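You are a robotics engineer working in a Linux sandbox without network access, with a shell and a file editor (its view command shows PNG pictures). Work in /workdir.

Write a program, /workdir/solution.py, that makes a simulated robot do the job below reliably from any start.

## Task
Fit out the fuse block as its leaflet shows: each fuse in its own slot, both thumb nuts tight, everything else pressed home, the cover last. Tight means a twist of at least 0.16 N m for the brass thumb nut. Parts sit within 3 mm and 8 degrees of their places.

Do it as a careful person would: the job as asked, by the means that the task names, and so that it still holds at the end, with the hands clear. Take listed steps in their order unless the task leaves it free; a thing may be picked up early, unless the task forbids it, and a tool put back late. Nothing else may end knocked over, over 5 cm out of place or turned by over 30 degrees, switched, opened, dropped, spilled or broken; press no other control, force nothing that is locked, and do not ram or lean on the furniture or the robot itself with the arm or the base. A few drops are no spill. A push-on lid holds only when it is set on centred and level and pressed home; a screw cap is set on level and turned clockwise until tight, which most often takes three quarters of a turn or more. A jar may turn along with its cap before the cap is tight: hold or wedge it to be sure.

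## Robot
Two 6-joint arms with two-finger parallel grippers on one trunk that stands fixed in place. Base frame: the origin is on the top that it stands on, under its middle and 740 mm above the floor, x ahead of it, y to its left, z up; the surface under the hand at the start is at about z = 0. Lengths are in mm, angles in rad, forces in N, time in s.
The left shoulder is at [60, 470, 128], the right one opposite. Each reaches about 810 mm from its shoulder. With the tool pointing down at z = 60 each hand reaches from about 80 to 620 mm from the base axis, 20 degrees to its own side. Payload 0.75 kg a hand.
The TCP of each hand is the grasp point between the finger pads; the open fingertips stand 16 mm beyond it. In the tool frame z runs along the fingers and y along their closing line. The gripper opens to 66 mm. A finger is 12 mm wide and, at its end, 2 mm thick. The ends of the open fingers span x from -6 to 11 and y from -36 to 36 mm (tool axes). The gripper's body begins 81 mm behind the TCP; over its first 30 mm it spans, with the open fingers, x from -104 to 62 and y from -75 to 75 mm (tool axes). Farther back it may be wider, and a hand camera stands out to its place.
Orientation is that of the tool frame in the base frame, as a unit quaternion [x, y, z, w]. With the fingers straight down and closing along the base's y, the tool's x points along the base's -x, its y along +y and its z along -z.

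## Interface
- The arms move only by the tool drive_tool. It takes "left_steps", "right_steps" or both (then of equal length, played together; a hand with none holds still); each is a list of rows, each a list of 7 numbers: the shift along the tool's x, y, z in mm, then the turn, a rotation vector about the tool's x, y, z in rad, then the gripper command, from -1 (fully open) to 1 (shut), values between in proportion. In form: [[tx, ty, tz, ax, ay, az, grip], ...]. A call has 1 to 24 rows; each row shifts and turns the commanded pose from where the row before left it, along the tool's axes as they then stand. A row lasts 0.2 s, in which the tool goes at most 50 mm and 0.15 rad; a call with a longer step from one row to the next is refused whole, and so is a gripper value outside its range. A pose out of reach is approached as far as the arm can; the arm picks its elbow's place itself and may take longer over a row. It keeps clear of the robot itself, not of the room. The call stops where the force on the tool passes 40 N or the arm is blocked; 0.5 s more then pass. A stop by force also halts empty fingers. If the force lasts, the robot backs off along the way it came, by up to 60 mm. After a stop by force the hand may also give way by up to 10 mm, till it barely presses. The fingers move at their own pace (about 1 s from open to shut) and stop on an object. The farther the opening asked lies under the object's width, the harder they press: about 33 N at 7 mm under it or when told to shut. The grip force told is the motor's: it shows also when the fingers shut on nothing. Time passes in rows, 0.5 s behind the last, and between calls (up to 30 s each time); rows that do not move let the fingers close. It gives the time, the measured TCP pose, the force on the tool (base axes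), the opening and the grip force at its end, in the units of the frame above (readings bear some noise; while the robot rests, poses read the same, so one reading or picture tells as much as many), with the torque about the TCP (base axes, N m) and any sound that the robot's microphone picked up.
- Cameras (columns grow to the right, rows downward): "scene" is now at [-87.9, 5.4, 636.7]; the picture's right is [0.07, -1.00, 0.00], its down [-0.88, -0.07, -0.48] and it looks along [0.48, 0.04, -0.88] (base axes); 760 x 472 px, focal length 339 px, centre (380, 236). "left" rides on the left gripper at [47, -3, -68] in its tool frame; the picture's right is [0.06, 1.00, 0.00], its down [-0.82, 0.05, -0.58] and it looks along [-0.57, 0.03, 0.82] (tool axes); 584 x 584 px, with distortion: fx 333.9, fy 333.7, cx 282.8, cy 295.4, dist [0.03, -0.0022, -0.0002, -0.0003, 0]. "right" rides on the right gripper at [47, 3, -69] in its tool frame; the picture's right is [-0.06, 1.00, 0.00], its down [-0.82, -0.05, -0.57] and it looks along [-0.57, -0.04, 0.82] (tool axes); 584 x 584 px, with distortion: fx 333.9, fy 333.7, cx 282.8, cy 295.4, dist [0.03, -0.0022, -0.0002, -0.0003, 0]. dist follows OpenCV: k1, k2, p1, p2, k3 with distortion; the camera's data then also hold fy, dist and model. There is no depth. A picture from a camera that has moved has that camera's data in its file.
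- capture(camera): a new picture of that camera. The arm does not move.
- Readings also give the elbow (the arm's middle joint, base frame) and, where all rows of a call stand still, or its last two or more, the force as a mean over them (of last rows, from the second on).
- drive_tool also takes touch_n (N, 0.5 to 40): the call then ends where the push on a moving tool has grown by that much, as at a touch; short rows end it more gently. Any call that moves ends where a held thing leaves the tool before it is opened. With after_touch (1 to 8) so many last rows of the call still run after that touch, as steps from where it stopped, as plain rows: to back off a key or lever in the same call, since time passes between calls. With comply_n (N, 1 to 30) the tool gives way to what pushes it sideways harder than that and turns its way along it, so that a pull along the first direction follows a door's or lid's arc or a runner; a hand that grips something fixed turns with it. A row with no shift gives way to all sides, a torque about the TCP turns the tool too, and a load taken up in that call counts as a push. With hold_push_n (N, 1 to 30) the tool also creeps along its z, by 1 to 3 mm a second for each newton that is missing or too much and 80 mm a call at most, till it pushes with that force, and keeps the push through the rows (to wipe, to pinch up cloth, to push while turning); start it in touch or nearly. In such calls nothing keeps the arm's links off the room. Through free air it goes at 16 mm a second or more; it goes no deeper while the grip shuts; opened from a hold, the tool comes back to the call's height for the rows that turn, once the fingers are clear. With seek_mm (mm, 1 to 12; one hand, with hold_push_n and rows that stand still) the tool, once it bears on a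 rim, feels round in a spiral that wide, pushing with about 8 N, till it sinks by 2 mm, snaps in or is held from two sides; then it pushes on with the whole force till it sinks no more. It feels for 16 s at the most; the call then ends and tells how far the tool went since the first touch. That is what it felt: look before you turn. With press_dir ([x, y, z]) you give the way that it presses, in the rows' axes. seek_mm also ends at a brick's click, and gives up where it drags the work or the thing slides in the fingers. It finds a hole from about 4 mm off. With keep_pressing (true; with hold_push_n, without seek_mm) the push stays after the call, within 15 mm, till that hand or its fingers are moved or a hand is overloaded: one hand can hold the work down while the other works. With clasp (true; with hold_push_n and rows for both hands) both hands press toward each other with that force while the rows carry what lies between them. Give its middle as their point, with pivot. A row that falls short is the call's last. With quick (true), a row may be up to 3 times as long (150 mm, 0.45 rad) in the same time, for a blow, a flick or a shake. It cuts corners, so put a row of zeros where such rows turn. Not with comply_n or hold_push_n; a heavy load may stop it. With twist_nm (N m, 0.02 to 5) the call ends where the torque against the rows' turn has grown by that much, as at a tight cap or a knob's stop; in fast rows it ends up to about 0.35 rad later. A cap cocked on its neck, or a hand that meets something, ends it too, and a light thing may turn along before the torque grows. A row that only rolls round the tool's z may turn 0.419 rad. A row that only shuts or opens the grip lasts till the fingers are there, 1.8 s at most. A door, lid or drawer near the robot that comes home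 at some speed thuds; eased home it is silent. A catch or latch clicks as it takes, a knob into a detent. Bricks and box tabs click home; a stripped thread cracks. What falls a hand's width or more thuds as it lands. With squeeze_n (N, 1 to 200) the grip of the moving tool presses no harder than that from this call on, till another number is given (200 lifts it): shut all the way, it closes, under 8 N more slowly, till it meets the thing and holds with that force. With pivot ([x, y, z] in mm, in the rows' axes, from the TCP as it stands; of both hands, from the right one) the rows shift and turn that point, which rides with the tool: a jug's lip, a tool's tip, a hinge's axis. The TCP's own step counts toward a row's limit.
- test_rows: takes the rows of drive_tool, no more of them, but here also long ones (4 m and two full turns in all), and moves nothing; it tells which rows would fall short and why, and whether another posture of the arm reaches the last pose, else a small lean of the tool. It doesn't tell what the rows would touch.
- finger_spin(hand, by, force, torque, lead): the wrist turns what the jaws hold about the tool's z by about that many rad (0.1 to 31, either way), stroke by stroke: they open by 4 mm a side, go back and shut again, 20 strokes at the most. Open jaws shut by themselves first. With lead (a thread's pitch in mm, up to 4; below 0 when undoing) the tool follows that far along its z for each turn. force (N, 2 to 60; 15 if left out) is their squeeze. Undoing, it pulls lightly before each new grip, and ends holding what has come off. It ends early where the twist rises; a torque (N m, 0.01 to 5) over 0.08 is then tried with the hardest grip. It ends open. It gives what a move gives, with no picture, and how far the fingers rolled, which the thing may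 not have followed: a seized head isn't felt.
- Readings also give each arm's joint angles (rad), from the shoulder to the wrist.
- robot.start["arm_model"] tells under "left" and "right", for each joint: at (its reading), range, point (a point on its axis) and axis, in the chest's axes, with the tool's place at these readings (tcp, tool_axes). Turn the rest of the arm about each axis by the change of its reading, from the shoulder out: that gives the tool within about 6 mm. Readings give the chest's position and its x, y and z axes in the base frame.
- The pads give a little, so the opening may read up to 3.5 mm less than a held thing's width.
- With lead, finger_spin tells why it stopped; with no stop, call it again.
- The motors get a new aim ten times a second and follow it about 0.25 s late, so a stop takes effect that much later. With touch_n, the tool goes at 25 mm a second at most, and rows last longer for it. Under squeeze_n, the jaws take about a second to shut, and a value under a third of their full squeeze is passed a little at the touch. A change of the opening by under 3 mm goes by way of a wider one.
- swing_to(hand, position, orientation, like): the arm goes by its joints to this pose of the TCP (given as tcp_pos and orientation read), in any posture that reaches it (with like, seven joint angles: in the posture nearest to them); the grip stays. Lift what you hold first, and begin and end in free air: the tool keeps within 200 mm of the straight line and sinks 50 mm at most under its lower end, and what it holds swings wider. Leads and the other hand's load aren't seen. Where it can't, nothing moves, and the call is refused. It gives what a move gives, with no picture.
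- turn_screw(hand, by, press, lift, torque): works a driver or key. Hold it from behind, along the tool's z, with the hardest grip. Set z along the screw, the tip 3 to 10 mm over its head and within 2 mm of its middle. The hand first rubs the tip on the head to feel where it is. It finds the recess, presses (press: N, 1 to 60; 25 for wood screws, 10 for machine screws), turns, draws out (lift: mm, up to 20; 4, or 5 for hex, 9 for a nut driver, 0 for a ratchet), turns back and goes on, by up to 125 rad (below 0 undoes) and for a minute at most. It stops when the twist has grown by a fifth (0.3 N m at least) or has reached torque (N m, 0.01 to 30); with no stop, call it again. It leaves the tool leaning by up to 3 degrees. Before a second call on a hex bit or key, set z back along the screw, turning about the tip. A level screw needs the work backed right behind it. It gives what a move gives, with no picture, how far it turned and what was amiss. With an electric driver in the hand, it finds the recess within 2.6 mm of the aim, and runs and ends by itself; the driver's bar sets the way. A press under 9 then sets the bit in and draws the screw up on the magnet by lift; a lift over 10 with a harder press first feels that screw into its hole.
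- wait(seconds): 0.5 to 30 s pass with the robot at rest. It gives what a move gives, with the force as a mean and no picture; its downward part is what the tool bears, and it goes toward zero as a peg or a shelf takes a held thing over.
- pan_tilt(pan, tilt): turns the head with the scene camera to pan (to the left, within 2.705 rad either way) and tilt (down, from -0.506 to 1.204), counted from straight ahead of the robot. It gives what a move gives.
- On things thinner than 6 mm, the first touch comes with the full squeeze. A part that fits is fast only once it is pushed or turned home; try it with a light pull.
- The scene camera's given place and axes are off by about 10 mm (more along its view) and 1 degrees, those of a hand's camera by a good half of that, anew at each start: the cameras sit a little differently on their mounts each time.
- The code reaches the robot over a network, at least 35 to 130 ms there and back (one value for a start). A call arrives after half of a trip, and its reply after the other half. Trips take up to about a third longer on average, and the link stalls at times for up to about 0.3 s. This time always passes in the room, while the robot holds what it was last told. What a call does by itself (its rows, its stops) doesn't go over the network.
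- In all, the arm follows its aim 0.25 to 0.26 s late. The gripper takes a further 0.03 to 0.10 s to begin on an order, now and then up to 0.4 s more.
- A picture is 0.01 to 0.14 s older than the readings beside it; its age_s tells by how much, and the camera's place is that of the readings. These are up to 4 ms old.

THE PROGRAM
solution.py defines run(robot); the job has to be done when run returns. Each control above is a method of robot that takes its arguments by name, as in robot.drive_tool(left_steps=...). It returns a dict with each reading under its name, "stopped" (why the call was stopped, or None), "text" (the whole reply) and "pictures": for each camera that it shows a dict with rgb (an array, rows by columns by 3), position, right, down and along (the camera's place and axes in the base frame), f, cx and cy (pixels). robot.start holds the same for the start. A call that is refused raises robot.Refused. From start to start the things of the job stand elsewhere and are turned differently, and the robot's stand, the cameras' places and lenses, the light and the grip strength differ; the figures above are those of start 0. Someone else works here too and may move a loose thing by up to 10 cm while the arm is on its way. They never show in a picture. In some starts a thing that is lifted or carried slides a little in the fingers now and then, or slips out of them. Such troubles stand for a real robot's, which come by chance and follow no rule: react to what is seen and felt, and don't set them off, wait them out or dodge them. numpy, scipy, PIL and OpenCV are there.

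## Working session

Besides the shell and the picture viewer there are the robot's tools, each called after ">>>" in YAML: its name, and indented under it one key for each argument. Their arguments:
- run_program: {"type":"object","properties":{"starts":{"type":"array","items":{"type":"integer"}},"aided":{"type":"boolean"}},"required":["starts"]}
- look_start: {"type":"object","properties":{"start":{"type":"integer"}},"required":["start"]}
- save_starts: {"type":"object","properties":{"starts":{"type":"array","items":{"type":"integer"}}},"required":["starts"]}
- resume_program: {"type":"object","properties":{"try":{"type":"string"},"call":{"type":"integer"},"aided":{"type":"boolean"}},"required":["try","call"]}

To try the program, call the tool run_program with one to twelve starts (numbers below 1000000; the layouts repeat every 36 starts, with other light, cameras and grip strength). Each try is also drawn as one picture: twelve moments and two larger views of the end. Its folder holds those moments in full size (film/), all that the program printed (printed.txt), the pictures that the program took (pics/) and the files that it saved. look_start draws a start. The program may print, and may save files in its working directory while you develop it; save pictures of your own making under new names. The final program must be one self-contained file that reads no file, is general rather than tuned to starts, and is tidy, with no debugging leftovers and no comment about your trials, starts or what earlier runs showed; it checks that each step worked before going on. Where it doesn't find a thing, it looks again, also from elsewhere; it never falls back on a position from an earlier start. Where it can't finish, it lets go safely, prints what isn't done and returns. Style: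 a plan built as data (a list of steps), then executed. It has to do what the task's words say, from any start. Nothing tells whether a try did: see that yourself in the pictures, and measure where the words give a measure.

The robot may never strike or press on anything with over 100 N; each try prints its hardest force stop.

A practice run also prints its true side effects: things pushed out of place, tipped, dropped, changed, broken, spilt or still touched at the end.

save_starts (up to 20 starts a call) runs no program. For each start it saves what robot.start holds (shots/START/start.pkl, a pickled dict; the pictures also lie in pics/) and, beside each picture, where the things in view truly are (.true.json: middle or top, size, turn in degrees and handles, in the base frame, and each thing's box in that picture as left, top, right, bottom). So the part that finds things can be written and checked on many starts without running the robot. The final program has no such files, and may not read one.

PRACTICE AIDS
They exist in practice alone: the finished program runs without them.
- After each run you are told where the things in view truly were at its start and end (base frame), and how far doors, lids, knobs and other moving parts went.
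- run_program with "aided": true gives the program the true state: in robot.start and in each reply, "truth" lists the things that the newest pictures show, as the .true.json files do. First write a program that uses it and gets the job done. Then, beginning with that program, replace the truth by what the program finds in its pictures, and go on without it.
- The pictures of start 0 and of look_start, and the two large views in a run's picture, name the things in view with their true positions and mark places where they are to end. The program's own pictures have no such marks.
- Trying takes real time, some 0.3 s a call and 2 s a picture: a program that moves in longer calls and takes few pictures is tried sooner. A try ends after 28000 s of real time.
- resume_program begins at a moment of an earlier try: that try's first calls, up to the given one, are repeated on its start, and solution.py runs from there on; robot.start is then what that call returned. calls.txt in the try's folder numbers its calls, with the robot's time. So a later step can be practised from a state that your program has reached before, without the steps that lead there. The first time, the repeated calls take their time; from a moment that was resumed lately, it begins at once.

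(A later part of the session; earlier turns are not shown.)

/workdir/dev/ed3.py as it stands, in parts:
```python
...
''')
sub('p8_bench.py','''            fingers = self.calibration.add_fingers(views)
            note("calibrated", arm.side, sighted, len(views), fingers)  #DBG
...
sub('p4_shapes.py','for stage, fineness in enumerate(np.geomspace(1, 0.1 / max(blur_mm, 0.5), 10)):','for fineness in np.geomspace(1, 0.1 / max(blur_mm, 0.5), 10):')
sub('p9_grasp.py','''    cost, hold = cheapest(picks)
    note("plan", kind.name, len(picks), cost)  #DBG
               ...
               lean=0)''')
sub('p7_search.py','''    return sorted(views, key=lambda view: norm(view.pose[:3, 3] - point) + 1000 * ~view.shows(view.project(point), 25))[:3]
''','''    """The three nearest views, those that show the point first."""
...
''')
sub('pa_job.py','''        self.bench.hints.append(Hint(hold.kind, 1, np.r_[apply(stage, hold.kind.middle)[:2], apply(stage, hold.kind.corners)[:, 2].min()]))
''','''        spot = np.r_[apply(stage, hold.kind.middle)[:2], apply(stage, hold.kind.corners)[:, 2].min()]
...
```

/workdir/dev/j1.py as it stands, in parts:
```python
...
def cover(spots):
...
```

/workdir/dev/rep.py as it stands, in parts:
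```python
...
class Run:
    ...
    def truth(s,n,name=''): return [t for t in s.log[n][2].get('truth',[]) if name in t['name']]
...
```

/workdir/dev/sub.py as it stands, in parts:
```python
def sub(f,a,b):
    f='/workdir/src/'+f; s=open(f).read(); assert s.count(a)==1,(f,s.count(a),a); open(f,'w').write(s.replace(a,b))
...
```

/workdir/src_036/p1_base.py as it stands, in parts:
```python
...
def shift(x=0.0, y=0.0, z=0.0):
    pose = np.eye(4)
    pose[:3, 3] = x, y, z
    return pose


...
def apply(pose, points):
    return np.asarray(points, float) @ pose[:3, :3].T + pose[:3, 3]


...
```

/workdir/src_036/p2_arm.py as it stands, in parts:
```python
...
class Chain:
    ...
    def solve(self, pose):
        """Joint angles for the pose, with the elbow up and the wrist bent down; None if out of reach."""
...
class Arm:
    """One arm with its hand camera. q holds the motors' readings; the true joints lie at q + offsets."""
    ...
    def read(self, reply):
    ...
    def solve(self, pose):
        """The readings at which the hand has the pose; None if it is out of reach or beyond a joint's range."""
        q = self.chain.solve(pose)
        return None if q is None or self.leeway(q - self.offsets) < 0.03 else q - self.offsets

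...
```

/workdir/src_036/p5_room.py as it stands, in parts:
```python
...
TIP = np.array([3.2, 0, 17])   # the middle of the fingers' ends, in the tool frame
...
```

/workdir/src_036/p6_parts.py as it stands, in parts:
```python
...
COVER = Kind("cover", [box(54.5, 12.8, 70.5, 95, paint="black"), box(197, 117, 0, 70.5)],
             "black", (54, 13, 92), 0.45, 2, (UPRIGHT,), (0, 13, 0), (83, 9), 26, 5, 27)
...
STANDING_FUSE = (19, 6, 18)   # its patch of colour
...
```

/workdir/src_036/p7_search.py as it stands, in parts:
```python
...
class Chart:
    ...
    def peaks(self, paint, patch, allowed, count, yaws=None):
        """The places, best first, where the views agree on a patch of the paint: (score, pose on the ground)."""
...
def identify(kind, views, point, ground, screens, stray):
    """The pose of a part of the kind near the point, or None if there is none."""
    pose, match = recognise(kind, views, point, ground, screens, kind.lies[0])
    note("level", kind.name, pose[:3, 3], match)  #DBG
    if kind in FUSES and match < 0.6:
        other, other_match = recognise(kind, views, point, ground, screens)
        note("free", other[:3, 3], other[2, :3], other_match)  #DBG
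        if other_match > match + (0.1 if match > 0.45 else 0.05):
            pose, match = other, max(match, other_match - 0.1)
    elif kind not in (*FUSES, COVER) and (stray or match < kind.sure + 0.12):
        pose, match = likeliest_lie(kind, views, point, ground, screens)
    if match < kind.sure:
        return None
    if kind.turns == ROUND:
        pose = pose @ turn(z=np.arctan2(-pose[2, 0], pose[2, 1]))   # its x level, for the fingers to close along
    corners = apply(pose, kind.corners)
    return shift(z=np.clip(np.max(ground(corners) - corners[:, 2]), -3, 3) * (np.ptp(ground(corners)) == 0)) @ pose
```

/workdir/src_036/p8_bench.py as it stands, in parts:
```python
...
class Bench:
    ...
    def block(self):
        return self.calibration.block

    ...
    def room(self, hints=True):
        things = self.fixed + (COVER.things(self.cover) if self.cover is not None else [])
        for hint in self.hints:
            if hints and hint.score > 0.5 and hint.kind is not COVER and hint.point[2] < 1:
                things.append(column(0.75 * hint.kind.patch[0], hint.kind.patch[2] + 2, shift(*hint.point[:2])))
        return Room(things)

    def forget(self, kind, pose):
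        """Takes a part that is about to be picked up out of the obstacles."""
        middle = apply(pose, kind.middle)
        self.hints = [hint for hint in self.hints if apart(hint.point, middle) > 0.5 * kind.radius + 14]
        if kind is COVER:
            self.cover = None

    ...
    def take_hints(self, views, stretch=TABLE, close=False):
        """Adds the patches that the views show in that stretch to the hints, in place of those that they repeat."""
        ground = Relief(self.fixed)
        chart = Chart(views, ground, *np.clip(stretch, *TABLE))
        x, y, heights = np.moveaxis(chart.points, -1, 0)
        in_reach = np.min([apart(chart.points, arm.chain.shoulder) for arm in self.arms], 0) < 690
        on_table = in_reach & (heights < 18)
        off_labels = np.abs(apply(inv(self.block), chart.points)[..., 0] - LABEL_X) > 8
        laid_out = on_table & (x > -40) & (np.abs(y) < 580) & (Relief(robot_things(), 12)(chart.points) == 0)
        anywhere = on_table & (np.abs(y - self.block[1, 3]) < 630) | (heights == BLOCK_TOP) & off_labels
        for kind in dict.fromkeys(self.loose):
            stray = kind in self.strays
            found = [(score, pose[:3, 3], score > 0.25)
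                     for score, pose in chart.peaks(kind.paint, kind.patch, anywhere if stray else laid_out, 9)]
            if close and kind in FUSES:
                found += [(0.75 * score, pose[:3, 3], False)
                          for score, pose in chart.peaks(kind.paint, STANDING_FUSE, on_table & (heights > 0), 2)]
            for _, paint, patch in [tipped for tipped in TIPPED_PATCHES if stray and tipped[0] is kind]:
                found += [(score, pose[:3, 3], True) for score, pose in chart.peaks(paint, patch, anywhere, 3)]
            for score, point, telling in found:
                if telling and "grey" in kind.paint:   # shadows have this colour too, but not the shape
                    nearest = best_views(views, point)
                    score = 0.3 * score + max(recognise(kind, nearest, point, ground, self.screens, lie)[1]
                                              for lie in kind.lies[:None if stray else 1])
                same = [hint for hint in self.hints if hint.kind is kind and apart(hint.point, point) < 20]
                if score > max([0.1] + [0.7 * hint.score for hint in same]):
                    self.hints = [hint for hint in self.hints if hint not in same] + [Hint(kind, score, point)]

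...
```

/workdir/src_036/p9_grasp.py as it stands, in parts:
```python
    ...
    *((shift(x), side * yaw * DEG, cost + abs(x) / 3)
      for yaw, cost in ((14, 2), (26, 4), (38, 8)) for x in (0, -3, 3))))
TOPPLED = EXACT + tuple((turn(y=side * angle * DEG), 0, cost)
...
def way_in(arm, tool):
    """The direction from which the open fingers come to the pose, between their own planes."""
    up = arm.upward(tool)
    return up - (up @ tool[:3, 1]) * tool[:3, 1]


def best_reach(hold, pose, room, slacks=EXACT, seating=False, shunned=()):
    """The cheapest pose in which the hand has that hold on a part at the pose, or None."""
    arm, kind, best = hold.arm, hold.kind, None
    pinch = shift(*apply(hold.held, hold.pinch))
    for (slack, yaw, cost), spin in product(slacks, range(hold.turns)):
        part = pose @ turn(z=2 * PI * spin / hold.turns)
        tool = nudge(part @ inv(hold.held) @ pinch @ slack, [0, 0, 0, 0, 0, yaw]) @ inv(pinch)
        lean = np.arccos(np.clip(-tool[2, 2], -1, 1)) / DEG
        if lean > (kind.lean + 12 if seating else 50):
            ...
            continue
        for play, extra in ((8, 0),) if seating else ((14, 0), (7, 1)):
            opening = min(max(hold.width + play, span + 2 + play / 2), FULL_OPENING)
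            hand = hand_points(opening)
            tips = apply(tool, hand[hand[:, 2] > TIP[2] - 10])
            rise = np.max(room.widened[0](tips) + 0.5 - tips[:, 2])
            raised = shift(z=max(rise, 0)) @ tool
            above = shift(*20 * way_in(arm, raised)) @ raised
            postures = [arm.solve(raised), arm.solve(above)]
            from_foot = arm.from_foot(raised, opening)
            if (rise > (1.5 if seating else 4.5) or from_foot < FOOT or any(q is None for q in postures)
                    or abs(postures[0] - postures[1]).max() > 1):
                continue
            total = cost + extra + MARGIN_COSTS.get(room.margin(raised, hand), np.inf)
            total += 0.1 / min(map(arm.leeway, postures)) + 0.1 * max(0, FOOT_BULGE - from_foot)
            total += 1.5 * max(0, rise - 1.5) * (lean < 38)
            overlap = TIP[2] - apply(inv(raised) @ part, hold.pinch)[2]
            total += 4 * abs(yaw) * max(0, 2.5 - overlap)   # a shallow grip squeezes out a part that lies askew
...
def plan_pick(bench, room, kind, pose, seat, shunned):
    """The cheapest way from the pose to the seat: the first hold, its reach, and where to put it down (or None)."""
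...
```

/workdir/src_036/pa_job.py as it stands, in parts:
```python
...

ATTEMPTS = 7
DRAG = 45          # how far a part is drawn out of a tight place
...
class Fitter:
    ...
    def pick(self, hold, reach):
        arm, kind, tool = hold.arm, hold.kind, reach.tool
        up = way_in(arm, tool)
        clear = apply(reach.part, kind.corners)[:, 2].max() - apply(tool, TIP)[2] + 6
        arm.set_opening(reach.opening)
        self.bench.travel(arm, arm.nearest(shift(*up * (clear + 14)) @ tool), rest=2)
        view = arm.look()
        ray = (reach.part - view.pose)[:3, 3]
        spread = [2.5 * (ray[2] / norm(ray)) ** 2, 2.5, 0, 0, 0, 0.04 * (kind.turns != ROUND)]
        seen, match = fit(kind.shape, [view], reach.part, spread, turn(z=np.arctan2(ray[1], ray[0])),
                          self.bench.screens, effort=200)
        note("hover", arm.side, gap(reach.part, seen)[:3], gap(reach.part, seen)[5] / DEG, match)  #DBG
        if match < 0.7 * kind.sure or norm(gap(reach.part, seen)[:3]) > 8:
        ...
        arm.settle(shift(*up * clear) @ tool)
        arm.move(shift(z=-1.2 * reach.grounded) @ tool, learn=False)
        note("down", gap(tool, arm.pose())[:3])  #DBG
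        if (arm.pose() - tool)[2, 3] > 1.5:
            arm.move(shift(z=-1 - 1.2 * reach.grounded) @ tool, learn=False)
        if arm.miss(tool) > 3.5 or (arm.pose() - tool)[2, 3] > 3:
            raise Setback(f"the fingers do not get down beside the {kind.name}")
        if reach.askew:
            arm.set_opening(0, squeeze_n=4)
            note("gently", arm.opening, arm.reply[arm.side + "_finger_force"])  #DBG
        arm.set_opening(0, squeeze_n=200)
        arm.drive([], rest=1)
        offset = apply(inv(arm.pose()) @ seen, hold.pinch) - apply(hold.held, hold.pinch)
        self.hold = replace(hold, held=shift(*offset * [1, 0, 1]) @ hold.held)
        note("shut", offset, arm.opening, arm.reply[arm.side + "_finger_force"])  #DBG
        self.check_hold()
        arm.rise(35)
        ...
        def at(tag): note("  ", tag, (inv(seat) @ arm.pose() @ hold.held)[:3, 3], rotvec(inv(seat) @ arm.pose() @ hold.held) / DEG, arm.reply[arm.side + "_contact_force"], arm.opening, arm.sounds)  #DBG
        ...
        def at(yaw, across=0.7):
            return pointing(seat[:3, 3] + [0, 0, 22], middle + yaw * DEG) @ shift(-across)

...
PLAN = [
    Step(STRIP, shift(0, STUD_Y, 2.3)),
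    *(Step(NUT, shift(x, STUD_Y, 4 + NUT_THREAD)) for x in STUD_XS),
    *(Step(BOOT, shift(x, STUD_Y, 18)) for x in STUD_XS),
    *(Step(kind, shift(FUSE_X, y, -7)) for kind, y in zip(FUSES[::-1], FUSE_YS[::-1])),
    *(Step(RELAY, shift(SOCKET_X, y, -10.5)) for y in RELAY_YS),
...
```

```bash
cd /workdir/dev; cat > t7.py <<'E'
from rep import *
import sys
R=Run(sys.argv[1])
last=None
for n in sorted(R.log):
    t=R.truth(n,sys.argv[2])
    if t and (t[0]['centre'],t[0]['tilt'],t[0]['yaw'])!=last: last=(t[0]['centre'],t[0]['tilt'],t[0]['yaw']); print(n,R.log[n][0],R.log[n][2].get('clock'),last)
E
python3 t7.py 036_start239 'blue' | head -20; python3 t7.py 036_start218 flasher | head -30; grep -h gently ../runs/03[56]*/out.txt | head -20; python3 - <<'E'
from rep import *
R=Run('036_start239')
for n in (668,669,691,692): print(R.log[n][1], R.log[n][2]['text'][:330])
E
```

```text
0 start 0.0 ([483.0, 241.0, 3.0], 90, 93.0)
669 drive_tool 1194.8 ([516.0, 139.0, 3.0], 90, -40.0)
692 drive_tool 1259.1 ([519.0, 140.0, 3.0], 90, 22.0)
693 drive_tool 1259.9 ([519.0, 140.0, 3.0], 90, 19.0)
694 drive_tool 1261.3 ([519.0, 140.0, 3.0], 92, -25.0)
714 drive_tool 1320.2 ([520.0, 141.0, 3.0], 92, -8.0)
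716 drive_tool 1322.8 ([520.0, 141.0, 3.0], 92, -11.0)
729 drive_tool 1356.1 ([521.0, 141.0, 3.0], 92, -17.0)
730 drive_tool 1358.8 ([506.0, 140.0, 3.0], 90, 161.0)
746 drive_tool 1413.6 ([506.0, 140.0, 3.0], 90, 62.0)
747 drive_tool 1414.4 ([506.0, 140.0, 3.0], 90, 61.0)
748 drive_tool 1415.9 ([507.0, 139.0, 40.0], 90, 28.0)
749 drive_tool 1421.7 ([376.0, 139.0, 256.0], 91, 160.0)
750 drive_tool 1426.6 ([321.0, 95.0, 74.0], 91, -57.0)
751 drive_tool 1428.2 ([319.0, 96.0, 49.0], 91, -59.0)
752 drive_tool 1429.8 ([317.0, 97.0, 43.0], 90, 23.0)
753 drive_tool 1430.8 ([317.0, 97.0, 43.0], 90, 30.0)
754 drive_tool 1431.7 ([317.0, 97.0, 43.0], 90, -90.0)
767 drive_tool 1469.8 ([318.0, 97.0, 43.0], 91, -95.0)
768 drive_tool 1470.5 ([318.0, 97.0, 43.0], 91, -97.0)
0 start 0.0 ([142.0, 316.0, 22.0], 0, -125.0)
948 drive_tool 1792.6 ([142.0, 315.0, 58.0], 0, -125.0)
949 drive_tool 1794.7 ([144.0, 313.0, 22.0], 0, -119.0)
985 drive_tool 1942.3 ([143.0, 313.0, 22.0], 0, -119.0)
987 drive_tool 1944.7 ([144.0, 312.0, 59.0], 0, -119.0)
988 drive_tool 1948.4 ([192.0, 38.0, 22.0], 180, 26.0)
1009 drive_tool 2029.0 ([192.0, 39.0, 22.0], 180, 26.0)
1011 drive_tool 2031.3 ([191.0, 41.0, 59.0], 179, 26.0)
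1012 drive_tool 2036.9 ([276.0, -284.0, 248.0], 135, -117.0)
1013 drive_tool 2042.2 ([233.0, -229.0, 229.0], 124, 83.0)
1014 drive_tool 2045.4 ([81.0, -144.0, 43.0], 91, 92.0)
1015 drive_tool 2047.0 ([81.0, -146.0, 21.0], 91, 91.0)
1016 drive_tool 2048.6 ([81.0, -147.0, 15.0], 90, 91.0)
1018 drive_tool 2050.5 ([81.0, -147.0, 15.0], 91, 92.0)
1033 drive_tool 2101.0 ([82.0, -147.0, 49.0], 91, 92.0)
1034 drive_tool 2105.8 ([186.0, -246.0, 22.0], 180, -143.0)
1057 drive_tool 2194.0 ([186.0, -244.0, 22.0], 180, -143.0)
1058 drive_tool 2194.8 ([186.0, -245.0, 22.0], 180, -143.0)
1059 drive_tool 2196.3 ([187.0, -244.0, 57.0], 180, -143.0)
1060 drive_tool 2201.9 ([197.0, -78.0, 121.0], 122, 68.0)
1061 drive_tool 2206.1 ([168.0, 23.0, 43.0], 90, 1.0)
1062 drive_tool 2207.7 ([164.0, 18.0, 18.0], 90, 0.0)
1063 drive_tool 2209.3 ([164.0, 18.0, 15.0], 90, 0.0)
1065 drive_tool 2211.2 ([166.0, 18.0, 15.0], 91, -1.0)
1078 drive_tool 2265.2 ([165.0, 18.0, 15.0], 91, -1.0)
1080 drive_tool 2267.5 ([166.0, 18.0, 49.0], 91, 0.0)
1081 drive_tool 2273.2 ([165.0, 16.0, 53.0], 1, -96.0)
1082 drive_tool 2274.8 ([162.0, 21.0, 30.0], 0, -96.0)
1083 drive_tool 2276.3 ([165.0, 19.0, 24.0], 0, -95.0)
1084 drive_tool 2277.3 ([165.0, 20.0, 22.0], 1, -95.0)
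 672 1219.2 gently 21.4 2.9
 555  980.7 gently 20.9 4.3
 668 1193.5 gently 25.0 2.9
 691 1257.9 gently 31.2 3.1
 713 1318.9 gently 29.9 2.7
{'left_steps': [[0.0, 0.0, 0.0, 0.0, 0.0, 0.0, 1.0]], 'squeeze_n': 4} clock: 1193.5
left_tcp_pos: [483.1, 243.0, 16.0]
left_orientation: [0.587, 0.81, 0.014, -0.005]
left_contact_force: [-2.8, 2.2, 7.7]
left_mean force: [-2.63, 1.26, 6.76]
left_torque: [-0.04, 0.07, -0.04]
left_opening: 25.0
left_finger_force: 2.9
left_joint angles: [0.504, 0.571, 0.0, 1.459, -0.033, 1.119, -0.733]
left_elbow: [24
{'left_steps': [[0.0, 0.0, 0.0, 0.0, 0.0, 0.0, 1.0]], 'squeeze_n': 200} clock: 1194.8
left_tcp_pos: [483.6, 242.3, 16.1]
left_orientation: [0.586, 0.81, 0.013, -0.001]
left_contact_force: [-1.0, -0.2, 6.7]
left_mean force: [-0.93, 0.26, 6.34]
left_torque: [0.05, 0.07, 0.01]
left_opening: 0.0
left_finger_force: 25.9
left_joint angles: [0.504, 0.571, 0.0, 1.459, -0.03, 1.114, -0.735]
left_elbow: [245.
{'left_steps': [[0.0, 0.0, 0.0, 0.0, 0.0, 0.0, 1.0]], 'squeeze_n': 4} clock: 1257.9
left_tcp_pos: [513.0, 140.7, 18.5]
left_orientation: [0.017, 0.99, 0.004, 0.137]
left_contact_force: [-1.0, 0.3, 4.9]
left_mean force: [-0.69, 0.41, 6.23]
left_torque: [0.01, 0.03, 0.0]
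left_opening: 31.2
left_finger_force: 3.1
left_joint angles: [0.691, 0.696, 0.0, 1.246, -0.211, 0.997, 0.752]
left_elbow: [244.2, 
{'left_steps': [[0.0, 0.0, 0.0, 0.0, 0.0, 0.0, 1.0]], 'squeeze_n': 200} clock: 1259.1
left_tcp_pos: [513.2, 140.2, 18.5]
left_orientation: [0.018, 0.99, 0.004, 0.138]
left_contact_force: [0.3, 0.1, 5.4]
left_mean force: [-0.24, -0.23, 4.92]
left_torque: [-0.03, 0.03, 0.01]
left_opening: 20.9
left_finger_force: 32.7
left_joint angles: [0.693, 0.696, 0.0, 1.246, -0.213, 0.995, 0.752]
left_elbow: [244.
```

```bash
cd /workdir/dev; cat > t8.py <<'E'
import glob,re,numpy as np
for f in sorted(glob.glob('/workdir/runs/03[3-6]*/out.txt')):
    L=[l for l in open(f).read().split('\n') if 'admits' not in l]
    for i,l in enumerate(L):
        if ' pick ' in l and 'fuse' in L[i-1] and 'strip' not in L[i-1]:
            v=[np.array(x.split(),float) for x in re.findall(r'\[([^\]]*)\]',l)]; op,cost=l.split(']')[3].split()[:2]
            if float(cost)<2 or v[0][2]>40: continue
            nxt=[x for x in L[i+1:i+7] if 'shut' in x or 'SETBACK' in x or 'gently' in x]
            print(f.split('/')[-2][:12],l.split()[0],L[i-1].split()[3],v[0].round(),'lean',round(np.degrees(np.arccos(min(1,-v[1][2])))),op,cost,'|',' | '.join(re.sub(r'\[.*\]','',x[12:])[:45] for x in nxt))
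E
python3 t8.py | head -60
```

```text
033_start138 59 white [229. -21.  37.] lean 20 33 8.121 | SETBACK the fingers do not get down beside th
033_start138 78 white [223. -22.  35.] lean 18 33 7.597 | shut  18.1 19.9
033_start138 120 red [138. 367.  16.] lean 30 27 9.963 | SETBACK the fingers do not get down beside th
033_start138 138 red [138. 367.  16.] lean 30 34 13.958 | SETBACK the fingers do not get down beside th
033_start138 193 red [139. 368.  14.] lean 45 27 19.019 | SETBACK the fingers do not get down beside th
033_start138 212 red [139. 368.  16.] lean 30 27 19.999 | SETBACK the fingers do not get down beside th
033_start138 230 red [140. 368.  14.] lean 45 34 23.015 | SETBACK the fingers do not get down beside th
033_start138 249 red [139. 368.  14.] lean 45 27 29.021 | shut  11.8 19.9 | SETBACK the fingers stand 11.8 mm apart on th
033_start138 270 red [137. 365.  14.] lean 45 27 34.028 | SETBACK the red fuse is not where it was seen
033_start87 896 red [186. 416.  16.] lean 30 34 8.047 | shut  18.7 33.1
034_start123 150 red [185. 416.  16.] lean 30 34 8.955 | shut  18.1 33.5
034_start138 129 red [132. 364.  16.] lean 30 35.931 16.506 | shut  0.1 15.7 | SETBACK the fingers stand 0.1 mm apart on the
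034_start174 128 red [136. 365.  16.] lean 30 34 18.523 | shut  19.1 32.7
034_start48 51 white [ 89. 352.  14.] lean 45 27.864 27.29 | shut  17.8 24.2
034_start79 140 red [186. 425.  16.] lean 30 34 7.202 | shut  18.0 29.7
034_start79 180 red [422. -76.  21.] lean 44 20.393 15.153 | shut  4.2 29.1 | SETBACK the right arm stopped in row 9 (right
034_start84 50 white [ 90. 355.  16.] lean 30 33 18.32 | shut  17.6 32.6
034_start90 164 orange [193. 523.  14.] lean 45 33 11.696 | shut  18.1 32.5
035_start181 663 blue [419.  -9.  18.] lean 0 33 2.868 | gently 21.4 2.9 | shut  20.1 29.9
035_start181 766 orange [238. 455.  19.] lean 14 33 2.715 | shut  17.9 33.2
035_start181 864 red [302. 108.  18.] lean 45 26 14.042 | shut  17.8 32.8
035_start184 634 blue [478.  86.  18.] lean 0 26 2.518 | shut  18.3 23.7
035_start186 810 green [464. 147.  18.] lean 0 26 2.39 | shut  17.8 30.9
035_start189 745 blue [131. 300.  18.] lean 45 33 12.446 | shut  18.1 25.0
035_start191 653 green [ 25. 294.  17.] lean 14 33 3.203 | shut  17.7 32.9
035_start194 869 yellow [218. 137.  19.] lean 16 33 2.134 | shut  17.9 31.1
035_start197 493 white [359.  34.  18.] lean 0 34 4.402 | shut  18.5 33.2
035_start197 549 blue [325. -59.  19.] lean 0 33 4.178 | gently 20.9 4.3 | shut  19.9 30.1
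035_start201 977 green [158. 190.  24.] lean 30 26 9.095 | shut  17.8 20.3
035_start201 1067 yellow [ 85. 280.  14.] lean 45 33 11.574 | shut  18.0 20.6
035_start201 1101 red [198. 233.  23.] lean 20 33 7.673 | shut  17.9 19.6
035_start211 597 white [263.  77.  27.] lean 14 34 3.488 | shut  18.6 32.8
035_start211 749 orange [458. -13.  18.] lean 45 33 12.992 | shut  17.6 32.8
035_start211 782 yellow [207.  21.  18.] lean 0 34 2.847 | shut  18.7 33.0
036_start218 574 white [226. 384.  17.] lean 14 34 3.872 | shut  18.6 33.1
036_start219 675 blue [198. 542.  17.] lean 14 33 4.606 | shut  17.9 28.0
036_start234 915 orange [194. 522.  14.] lean 45 33 11.697 | shut  18.0 27.5
036_start235 632 blue [387.  -7.  18.] lean 0 26 4.097 | shut  17.8 28.9
036_start235 684 green [186. 325.  17.] lean 14 33 2.325 | shut  18.0 28.7
036_start239 662 blue [484. 241.  18.] lean 0 33 3.452 | gently 25.0 2.9 | shut  0.0 25.4 | SETBACK the fingers stand 0.0 mm apart on the
036_start239 685 blue [513. 141.  19.] lean 14 39.165 12.656 | gently 31.2 3.1 | shut  20.9 33.0 | SETBACK the fingers stand 20.9 mm apart on th
036_start239 704 blue [506. 142.  17.] lean 14 37.767 11.985 | gently 29.9 2.7 | shut  21.2 33.3 | SETBACK the fingers stand 21.2 mm apart on th
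036_start240 895 red [157.  -8.  19.] lean 0 33 2.848 | shut  17.9 19.9
036_start241 670 blue [87. 47. 18.] lean 0 33 2.823 | shut  17.8 28.0
036_start245 772 yellow [231. 463.  19.] lean 14 33 3.635 | shut  17.8 32.9
```

```bash
cd /workdir/dev; cat > ed5.py <<'E'
from sub import *
sub('p7_search.py','pose, match = other, max(match, other_match - 0.1)','pose, match = other, other_match')
sub('p8_bench.py','''                found += [(0.75 * score, pose[:3, 3], False)
                          for score, pose in chart.peaks(kind.paint, STANDING_FUSE, on_table & (heights > 0), 2)]
''','''                found += [(0.75 * score, pose[:3, 3], False) for score, pose
                          in chart.peaks(kind.paint, STANDING_FUSE, on_table & (stray | (heights > 0)), 2)]
''')
sub('p9_grasp.py','((14, 2), (26, 4), (38, 8))','((14, 5), (26, 7), (38, 10))')
sub('p9_grasp.py','''def best_reach(''','''def headroom(kind, part, tool):
    """How far the hand has to rise from its pose for the fingertips to clear the part."""
    return apply(part, kind.corners)[:, 2].max() - apply(tool, TIP)[2] + 6


def best_reach(''')
sub('p9_grasp.py','''            postures = [arm.solve(raised), arm.solve(above)]
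''','''            highest = shift(z=(kind.entry if seating else headroom(kind, part, raised)) + 9) @ raised
            postures = [arm.solve(raised), arm.solve(above), arm.solve(highest)]
''')
sub('pa_job.py','''        up = way_in(arm, tool)
        clear = apply(reach.part, kind.corners)[:, 2].max() - apply(tool, TIP)[2] + 6
''','''        up, clear = way_in(arm, tool), headroom(kind, reach.part, tool)
''')
sub('pa_job.py','squeeze_n=4)','squeeze_n=10)')
sub('pa_job.py','ATTEMPTS = 7','ATTEMPTS = 10')
E
python3 ed5.py; cd ..; ./build.sh dev; cd dev; cat e3.py | head -40; cat > t5.py <<'E'
import os,sys; os.environ['OMP_NUM_THREADS']=os.environ['OPENBLAS_NUM_THREADS']='1'
from rep import *
fb.Arm.admits=lambda s,p,o: True
for st in ['035_start%d'%s for s in (184,186,194,201,211,197)]+['036_start%d'%s for s in (239,234,241,219,240,236)]:
    R=Run(st); b=R.at(R.states[-1]['n']); pose=b.cover.copy(); b.forget(COVER,pose)
    seat=b.block@PLAN[-1].seat; room=b.room()
    h,r,stage=plan_pick(b,room,COVER,pose,seat,[])
    s=best_reach(h,seat,room,seating=True)
    print(st,b.block[:2,3],pose[:2,3],h.arm.side,r.tool[:3,2],round(r.cost,2),stage is not None and stage[:3,3],s and (s.tool[:3,2],round(s.cost,2)))
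E
python3 t5.py
```

```text
from d1 import *
from layouts import things
import json, fb
class R: pass
def bench_for(k):
    r=R(); r.start=pickle.load(open(f'/workdir/shots/{k}/start.pkl','rb'))
    b=Bench(r,[s.kind for s in PLAN]); parts=[]
    B,F=pickle.load(open('/workdir/dev/places.pkl','rb'))[k]
    b.calibration.block=B; b.fixed+=block_things(B)+leaflet_things(F)
    for t in things(k):
        c=np.array(t['centre'],float); n=t['name']
        if n=='fuse block' or 'block' in n: b.calibration.block=shift(c[0],c[1],40); b.fixed+=block_things(b.block)
        elif n=='xleaflet': b.fixed+=leaflet_things(shift(c[0],c[1])@turn(z=wrap(t['yaw']*DEG,PI/2))@shift(-96))
        elif n=='fuse rest': b.fixed.append(cuboid(*REST_SIZE,shift(c[0],c[1])))
        elif n in KIND:
            kd=KIND[n]; yaw=t['yaw']*DEG+(0 if kd is COVER else PI/2)
            p=kd.laid(np.r_[c[:2],0],turn(z=yaw)@kd.lies[0]); odd=kd in FUSES and (abs(c[2]-3)>0.6 or t['tilt']!=90)
            parts.append((kd,p,odd)); b.hints.append(Hint(kd,0.8,np.r_[c[:2],0]))
            if kd is COVER: b.cover=p
    return b,parts
def desc(hold,reach):
    return f"{hold.arm.side[0]}{np.arccos(min(1,-reach.tool[2,2]))/DEG:.0f}/{reach.cost:.1f}"
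if __name__=='__main__':
  for k in map(int,sys.argv[1:]):
    b,parts=bench_for(k); o=[]; t0=time.time()
    if b.block is None: print(k,'no block',[t['name'] for t in things(k)]); continue
    for st in PLAN:
        seat=b.block@st.seat; c=[p for p in parts if p[0] is st.kind]
        if c:
            kd,p,odd=c[0]; parts[:]=[x for x in parts if x is not c[0]]; s=kd.name[:3]+('?' if odd else '')+':'
            for _ in range(4):
                b.forget(kd,p)
                pl=plan_pick(b,b.room(),kd,p,seat,[])
                if not pl: s+='FAIL' if not odd else 'x'; break
                h,r,stage=pl; s+=desc(h,r)
                if stage is None: s+='>'+desc(h,best_reach(h,seat,b.room(),seating=True))[1:]; break
                s+='B' if stage[2,3]>30 else 'T'; p=stage
            o.append(s)
        b.fixed+=st.kind.things(seat@shift(z=-NUT_THREAD*(st.kind is NUT)))
    print(k,b.block[:2,3],*o,round(time.time()-t0),flush=True)
035_start184 [297.44  58.71] [ 514.83 -212.14] right [ 0.11  0.23 -0.97] 0.7 False (array([-0.  ,  0.26, -0.97]), np.float64(0.75))
035_start186 [291.41  53.32] [ 515.64 -291.21] right [-0.04  0.26 -0.97] 0.7 False (array([ 0.  ,  0.26, -0.97]), np.float64(0.74))
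035_start194 [306.43  54.71] [ 383.79 -334.35] right [ 0.25  0.06 -0.97] 0.76 False (array([-0.  ,  0.26, -0.97]), np.float64(0.75))
035_start201 [242.59 103.55] [ 449.23 -181.72] right [ 0.05  0.25 -0.97] 0.68 False (array([ 0.  ,  0.26, -0.97]), np.float64(0.8))
035_start211 [293.35 -44.19] [ 534.56 -341.17] right [-0. -0. -1.] 0.14 False (array([-0.,  0., -1.]), np.float64(0.14))
035_start197 [240.19 -92.66] [ 349.64 -373.39] right [ 0.  0. -1.] 0.18 False (array([ 0.,  0., -1.]), np.float64(0.12))
036_start239 [296.22  53.64] [ 625.83 -238.6 ] right [ 0.11  0.49 -0.87] 2.51 False (array([ 0.  ,  0.5 , -0.87]), np.float64(2.39))
036_start234 [294.68  55.1 ] [ 492.41 -186.04] right [ 0.26 -0.02 -0.97] 0.7 False (array([ 0.  ,  0.26, -0.97]), np.float64(0.74))
036_start241 [296.65 -43.93] [  52.51 -189.76] right [-0.  0. -1.] 0.22 False (array([-0.,  0., -1.]), np.float64(0.14))
036_start219 [193.37  54.61] [ 307.65 -299.97] right [ 0.  0. -1.] 0.19 False (array([-0.,  0., -1.]), np.float64(0.21))
036_start240 [245.27 -93.65] [ 368.25 -402.34] right [ 0. -0. -1.] 0.18 False (array([ 0.,  0., -1.]), np.float64(0.12))
036_start236 [296.63 -47.07] [ 529.1  -344.95] right [ 0.  0. -1.] 0.14 False (array([ 0.,  0., -1.]), np.float64(0.14))
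```

```bash
cd /workdir; tail -22 runs/036_start239/out.txt | cut -c1-170; for s in 218 219 234 235 236 240 241 245; do awk '/===== cover/{f=1} f' runs/036_start$s/out.txt | grep -E "insert|press|seek|HEARD" | cut -c1-130; done; grep -B8 "not where" runs/036_start234/out.txt | cut -c1-150
```

```text
1066 2098.1 look at cover [ 628.61 -241.71    0.  ] 1
1071 2107.7 level cover [ 629.06 -241.82    0.91] 0.624
1071 2107.7   ident 2 0 true ([627.0, -242.0, 48.0], 0)
1075 2115.7 level cover [ 629.07 -241.88    0.64] 0.565
1075 2115.7   ident 4 0 true ([627.0, -242.0, 48.0], 0)
1075 2115.7 plan cover 7 4.903
1075 2115.7 pick right [ 628.79 -243.08   91.53] z [ 0.11  0.49 -0.87] x [-0.19 -0.84 -0.5 ] 27 2.513 [ 0.22  0.84  0.8   0.51  1.3  -1.15]
1078 2120.9 hover right [-0.04  1.51  0.  ] 0.051 0.667
1080 2124.8 down [ 0.77 -0.    1.82]
1083 2127.9 shut [-1.12 -0.77 -0.77] 13.2 33.0
1086 2134.0 in hand -0.185 0.527
1086 2134.0    truth clear cover [-0.62  0.78  1.5 ] 1 -90.0
1086 2134.0 block not sighted
1086 2134.0 insert right [ 0.    0.5  -0.87] 2.39 [ 1.05  0.49  1.25  0.32  0.98 -0.57]
1088 2136.5    over [-0.71  0.01 28.79] [ 0.08  0.07 -0.19] [2.3, 3.9, -0.7] 13.2 
1089 2138.1    21 [-0.01 -0.45 21.53] [-0.12  0.08 -0.09] [0.5, 0.8, 0.6] 13.2 
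1090 2139.4    16 [ 0.04 -0.09 16.13] [-0.02  0.18 -0.02] [0.4, 0.1, -1.0] 13.2 
1091 2140.8    10 [ 0.31 -0.03 11.23] [-0.08  0.05 -0.07] [0.2, 0.6, 0.7] 13.2 
1092 2142.4    5 [0.21 0.71 3.93] [ 0.12  0.05 -0.04] [0.5, 1.0, 0.4] 13.2 
1093 2143.7    0 [ 0.08 -0.04  0.85] [ 0.06  0.08 -0.13] [-1.0, 1.3, -0.6] 13.2 
1094 2144.9    press [-2.23 -4.48 -0.68] [-3.38  2.03  1.42] [1.3, 16.3, 21.2] 13.9 snap
1098 2152.3 END cpu 321 real 2384
1131 2387.9 insert right [ 0.  0. -1.] 0.134 [ 1.05  0.43  1.21  0.08  1.45 -0.47]
1140 2416.0    seek [-3.68  0.07  3.48] [-0.14  0.99  0.  ] [0.1, -1.3, -1.0] 13.3 
1141 2417.0    press [-5.6  -1.52  1.17] [-1.11  1.89  0.68] [-2.6, 2.6, 23.6] 13.4 snap
 993 1878.0 insert right [-0.  0. -1.] 0.207 [ 1.32  0.76  0.66  0.    1.73 -0.29]
 999 1904.6    seek [ 4.14 -1.06  1.89] [-0.82 -3.53  0.47] [-0.5, 0.3, 0.9] 13.0 
1000 1905.8    press [ 4.22 -1.25  0.7 ] [-0.79 -3.51  0.34] [0.6, 0.8, 26.5] 13.0 snap
1121 2007.9 insert right [ 0.    0.26 -0.97] 0.741 [ 1.11  0.64  0.92  0.1   1.34 -0.43]
1129 2019.4    press [-0.93 -1.75 -0.33] [-1.39  0.74  0.91] [-0.2, 5.6, 24.8] 13.5 snap
 979 1797.0 insert right [ 0.  0. -1.] 0.178 [ 1.09  0.65  0.84  0.07  1.64 -0.53]
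 986 1807.3    press [-4.12 -1.22  0.92] [-0.94  1.29  0.61] [-3.2, -1.9, 23.2] 13.5 snap
1013 1980.8 insert right [ 0.  0. -1.] 0.137 [ 1.07  0.46  1.16  0.01  1.5  -0.52]
1020 1991.4    press [0.18 0.13 1.36] [-0.01 -0.01  0.12] [-0.5, -0.4, 26.3] 13.4 snap
1059 1966.6 insert right [ 0.  0. -1.] 0.111 [ 1.12  0.23  1.53 -0.03  1.37 -0.5 ]
1066 1977.6    press [-0.21  0.78 -0.81] [ 0.41 -0.16 -0.11] [1.7, 0.5, 25.6] 13.7 snap
1055 1924.1 insert right [-0.  0. -1.] 0.14 [ 1.08  0.48  1.15 -0.04  1.52 -0.46]
1060 1948.1    seek [ 0.28 -0.03  2.34] [-0.41 -2.02 -0.17] [-0.1, -0.6, -0.7] 13.3 
1064 1953.9    press [-2.42  0.89  1.07] [ 0.55  0.05 -0.36] [1.6, -2.1, 30.5] 13.3 snap
 970 1773.3 insert right [ 0.  0. -1.] 0.138 [ 1.1   0.46  1.18 -0.03  1.48 -0.49]
 975 1797.1    seek [ 1.57 -0.03  0.93] [-0.15 -1.99  0.66] [-0.4, 1.7, 0.9] 12.9 
 976 1798.0    press [ 2.84  0.31 -0.81] [ 0.2  -2.12  0.5 ] [1.2, 1.7, 22.7] 12.9 snap
  67  158.2    0 [-0.7  -0.1   1.48] [0.01 0.11 0.06] [-1.0, 0.4, 4.6] 16.7 
  70  162.3 ===== thumb nut at (28, -73) cpu 53 real 330 MB 300
  70  162.3 look at thumb nut [462.  22.   0.] 0.89583254
  75  175.5 level thumb nut [464.13  22.93  -0.52] 0.627
  75  175.5   ident 2 0 true ([464.0, 22.0, 7.0], 0)
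  75  175.5 plan thumb nut 14 1.891
  75  175.5 pick left [457.89  23.97  19.85] z [ 0.26 -0.04 -0.97] x [ 0.95 -0.16  0.26] 37 0.841 [ 0.91  0.86  0.93 -0.21  1.15 -2.37]
  78  186.1 hover left [ 3.22 -0.41 -0.  ] 0.0 0.036
  78  186.1 SETBACK the thumb nut is not where it was seen
```

```bash
cd /workdir && ls && cat build.sh && wc -l src/*.py && ls only.json 2>&1 | head -2; python3 dev/unused.py | head; awk 'length>120' dev/final.py | head
```

```text
build.sh
dev
mont.py
only.json.034
only.json.off
pics
runs
shots
solution.py
src
src_032
src_033
src_035
src_036
src_old
start0
view
#!/bin/bash
# build.sh        -> dev/fb.py only;  build.sh dev -> also solution.py with harness;  build.sh final -> tidy solution.py
cd /workdir; python3 - "$1" <<'PY'
import glob,sys
src='\n\n'.join(open(f).read() for f in sorted(glob.glob('/workdir/src/p*.py')))
dev=src+'\n\n'+open('/workdir/dev/harness.py').read()
open('/workdir/dev/fb.py','w').write(dev)
final=''.join(l for l in src.splitlines(True) if '#DBG' not in l)
open('/workdir/dev/final.py','w').write(final)
compile(dev,'dev','exec'); compile(final,'final','exec')
if sys.argv[1]=='dev': open('/workdir/solution.py','w').write(dev)
if sys.argv[1]=='final': open('/workdir/solution.py','w').write(final)
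PY
   90 src/p1_base.py
  284 src/p2_arm.py
  310 src/p3_vision.py
  121 src/p4_shapes.py
  133 src/p5_room.py
   72 src/p6_parts.py
  124 src/p7_search.py
  280 src/p8_bench.py
  157 src/p9_grasp.py
  374 src/pa_job.py
 1945 total
ls: cannot access 'only.json': No such file or directory
def run
```

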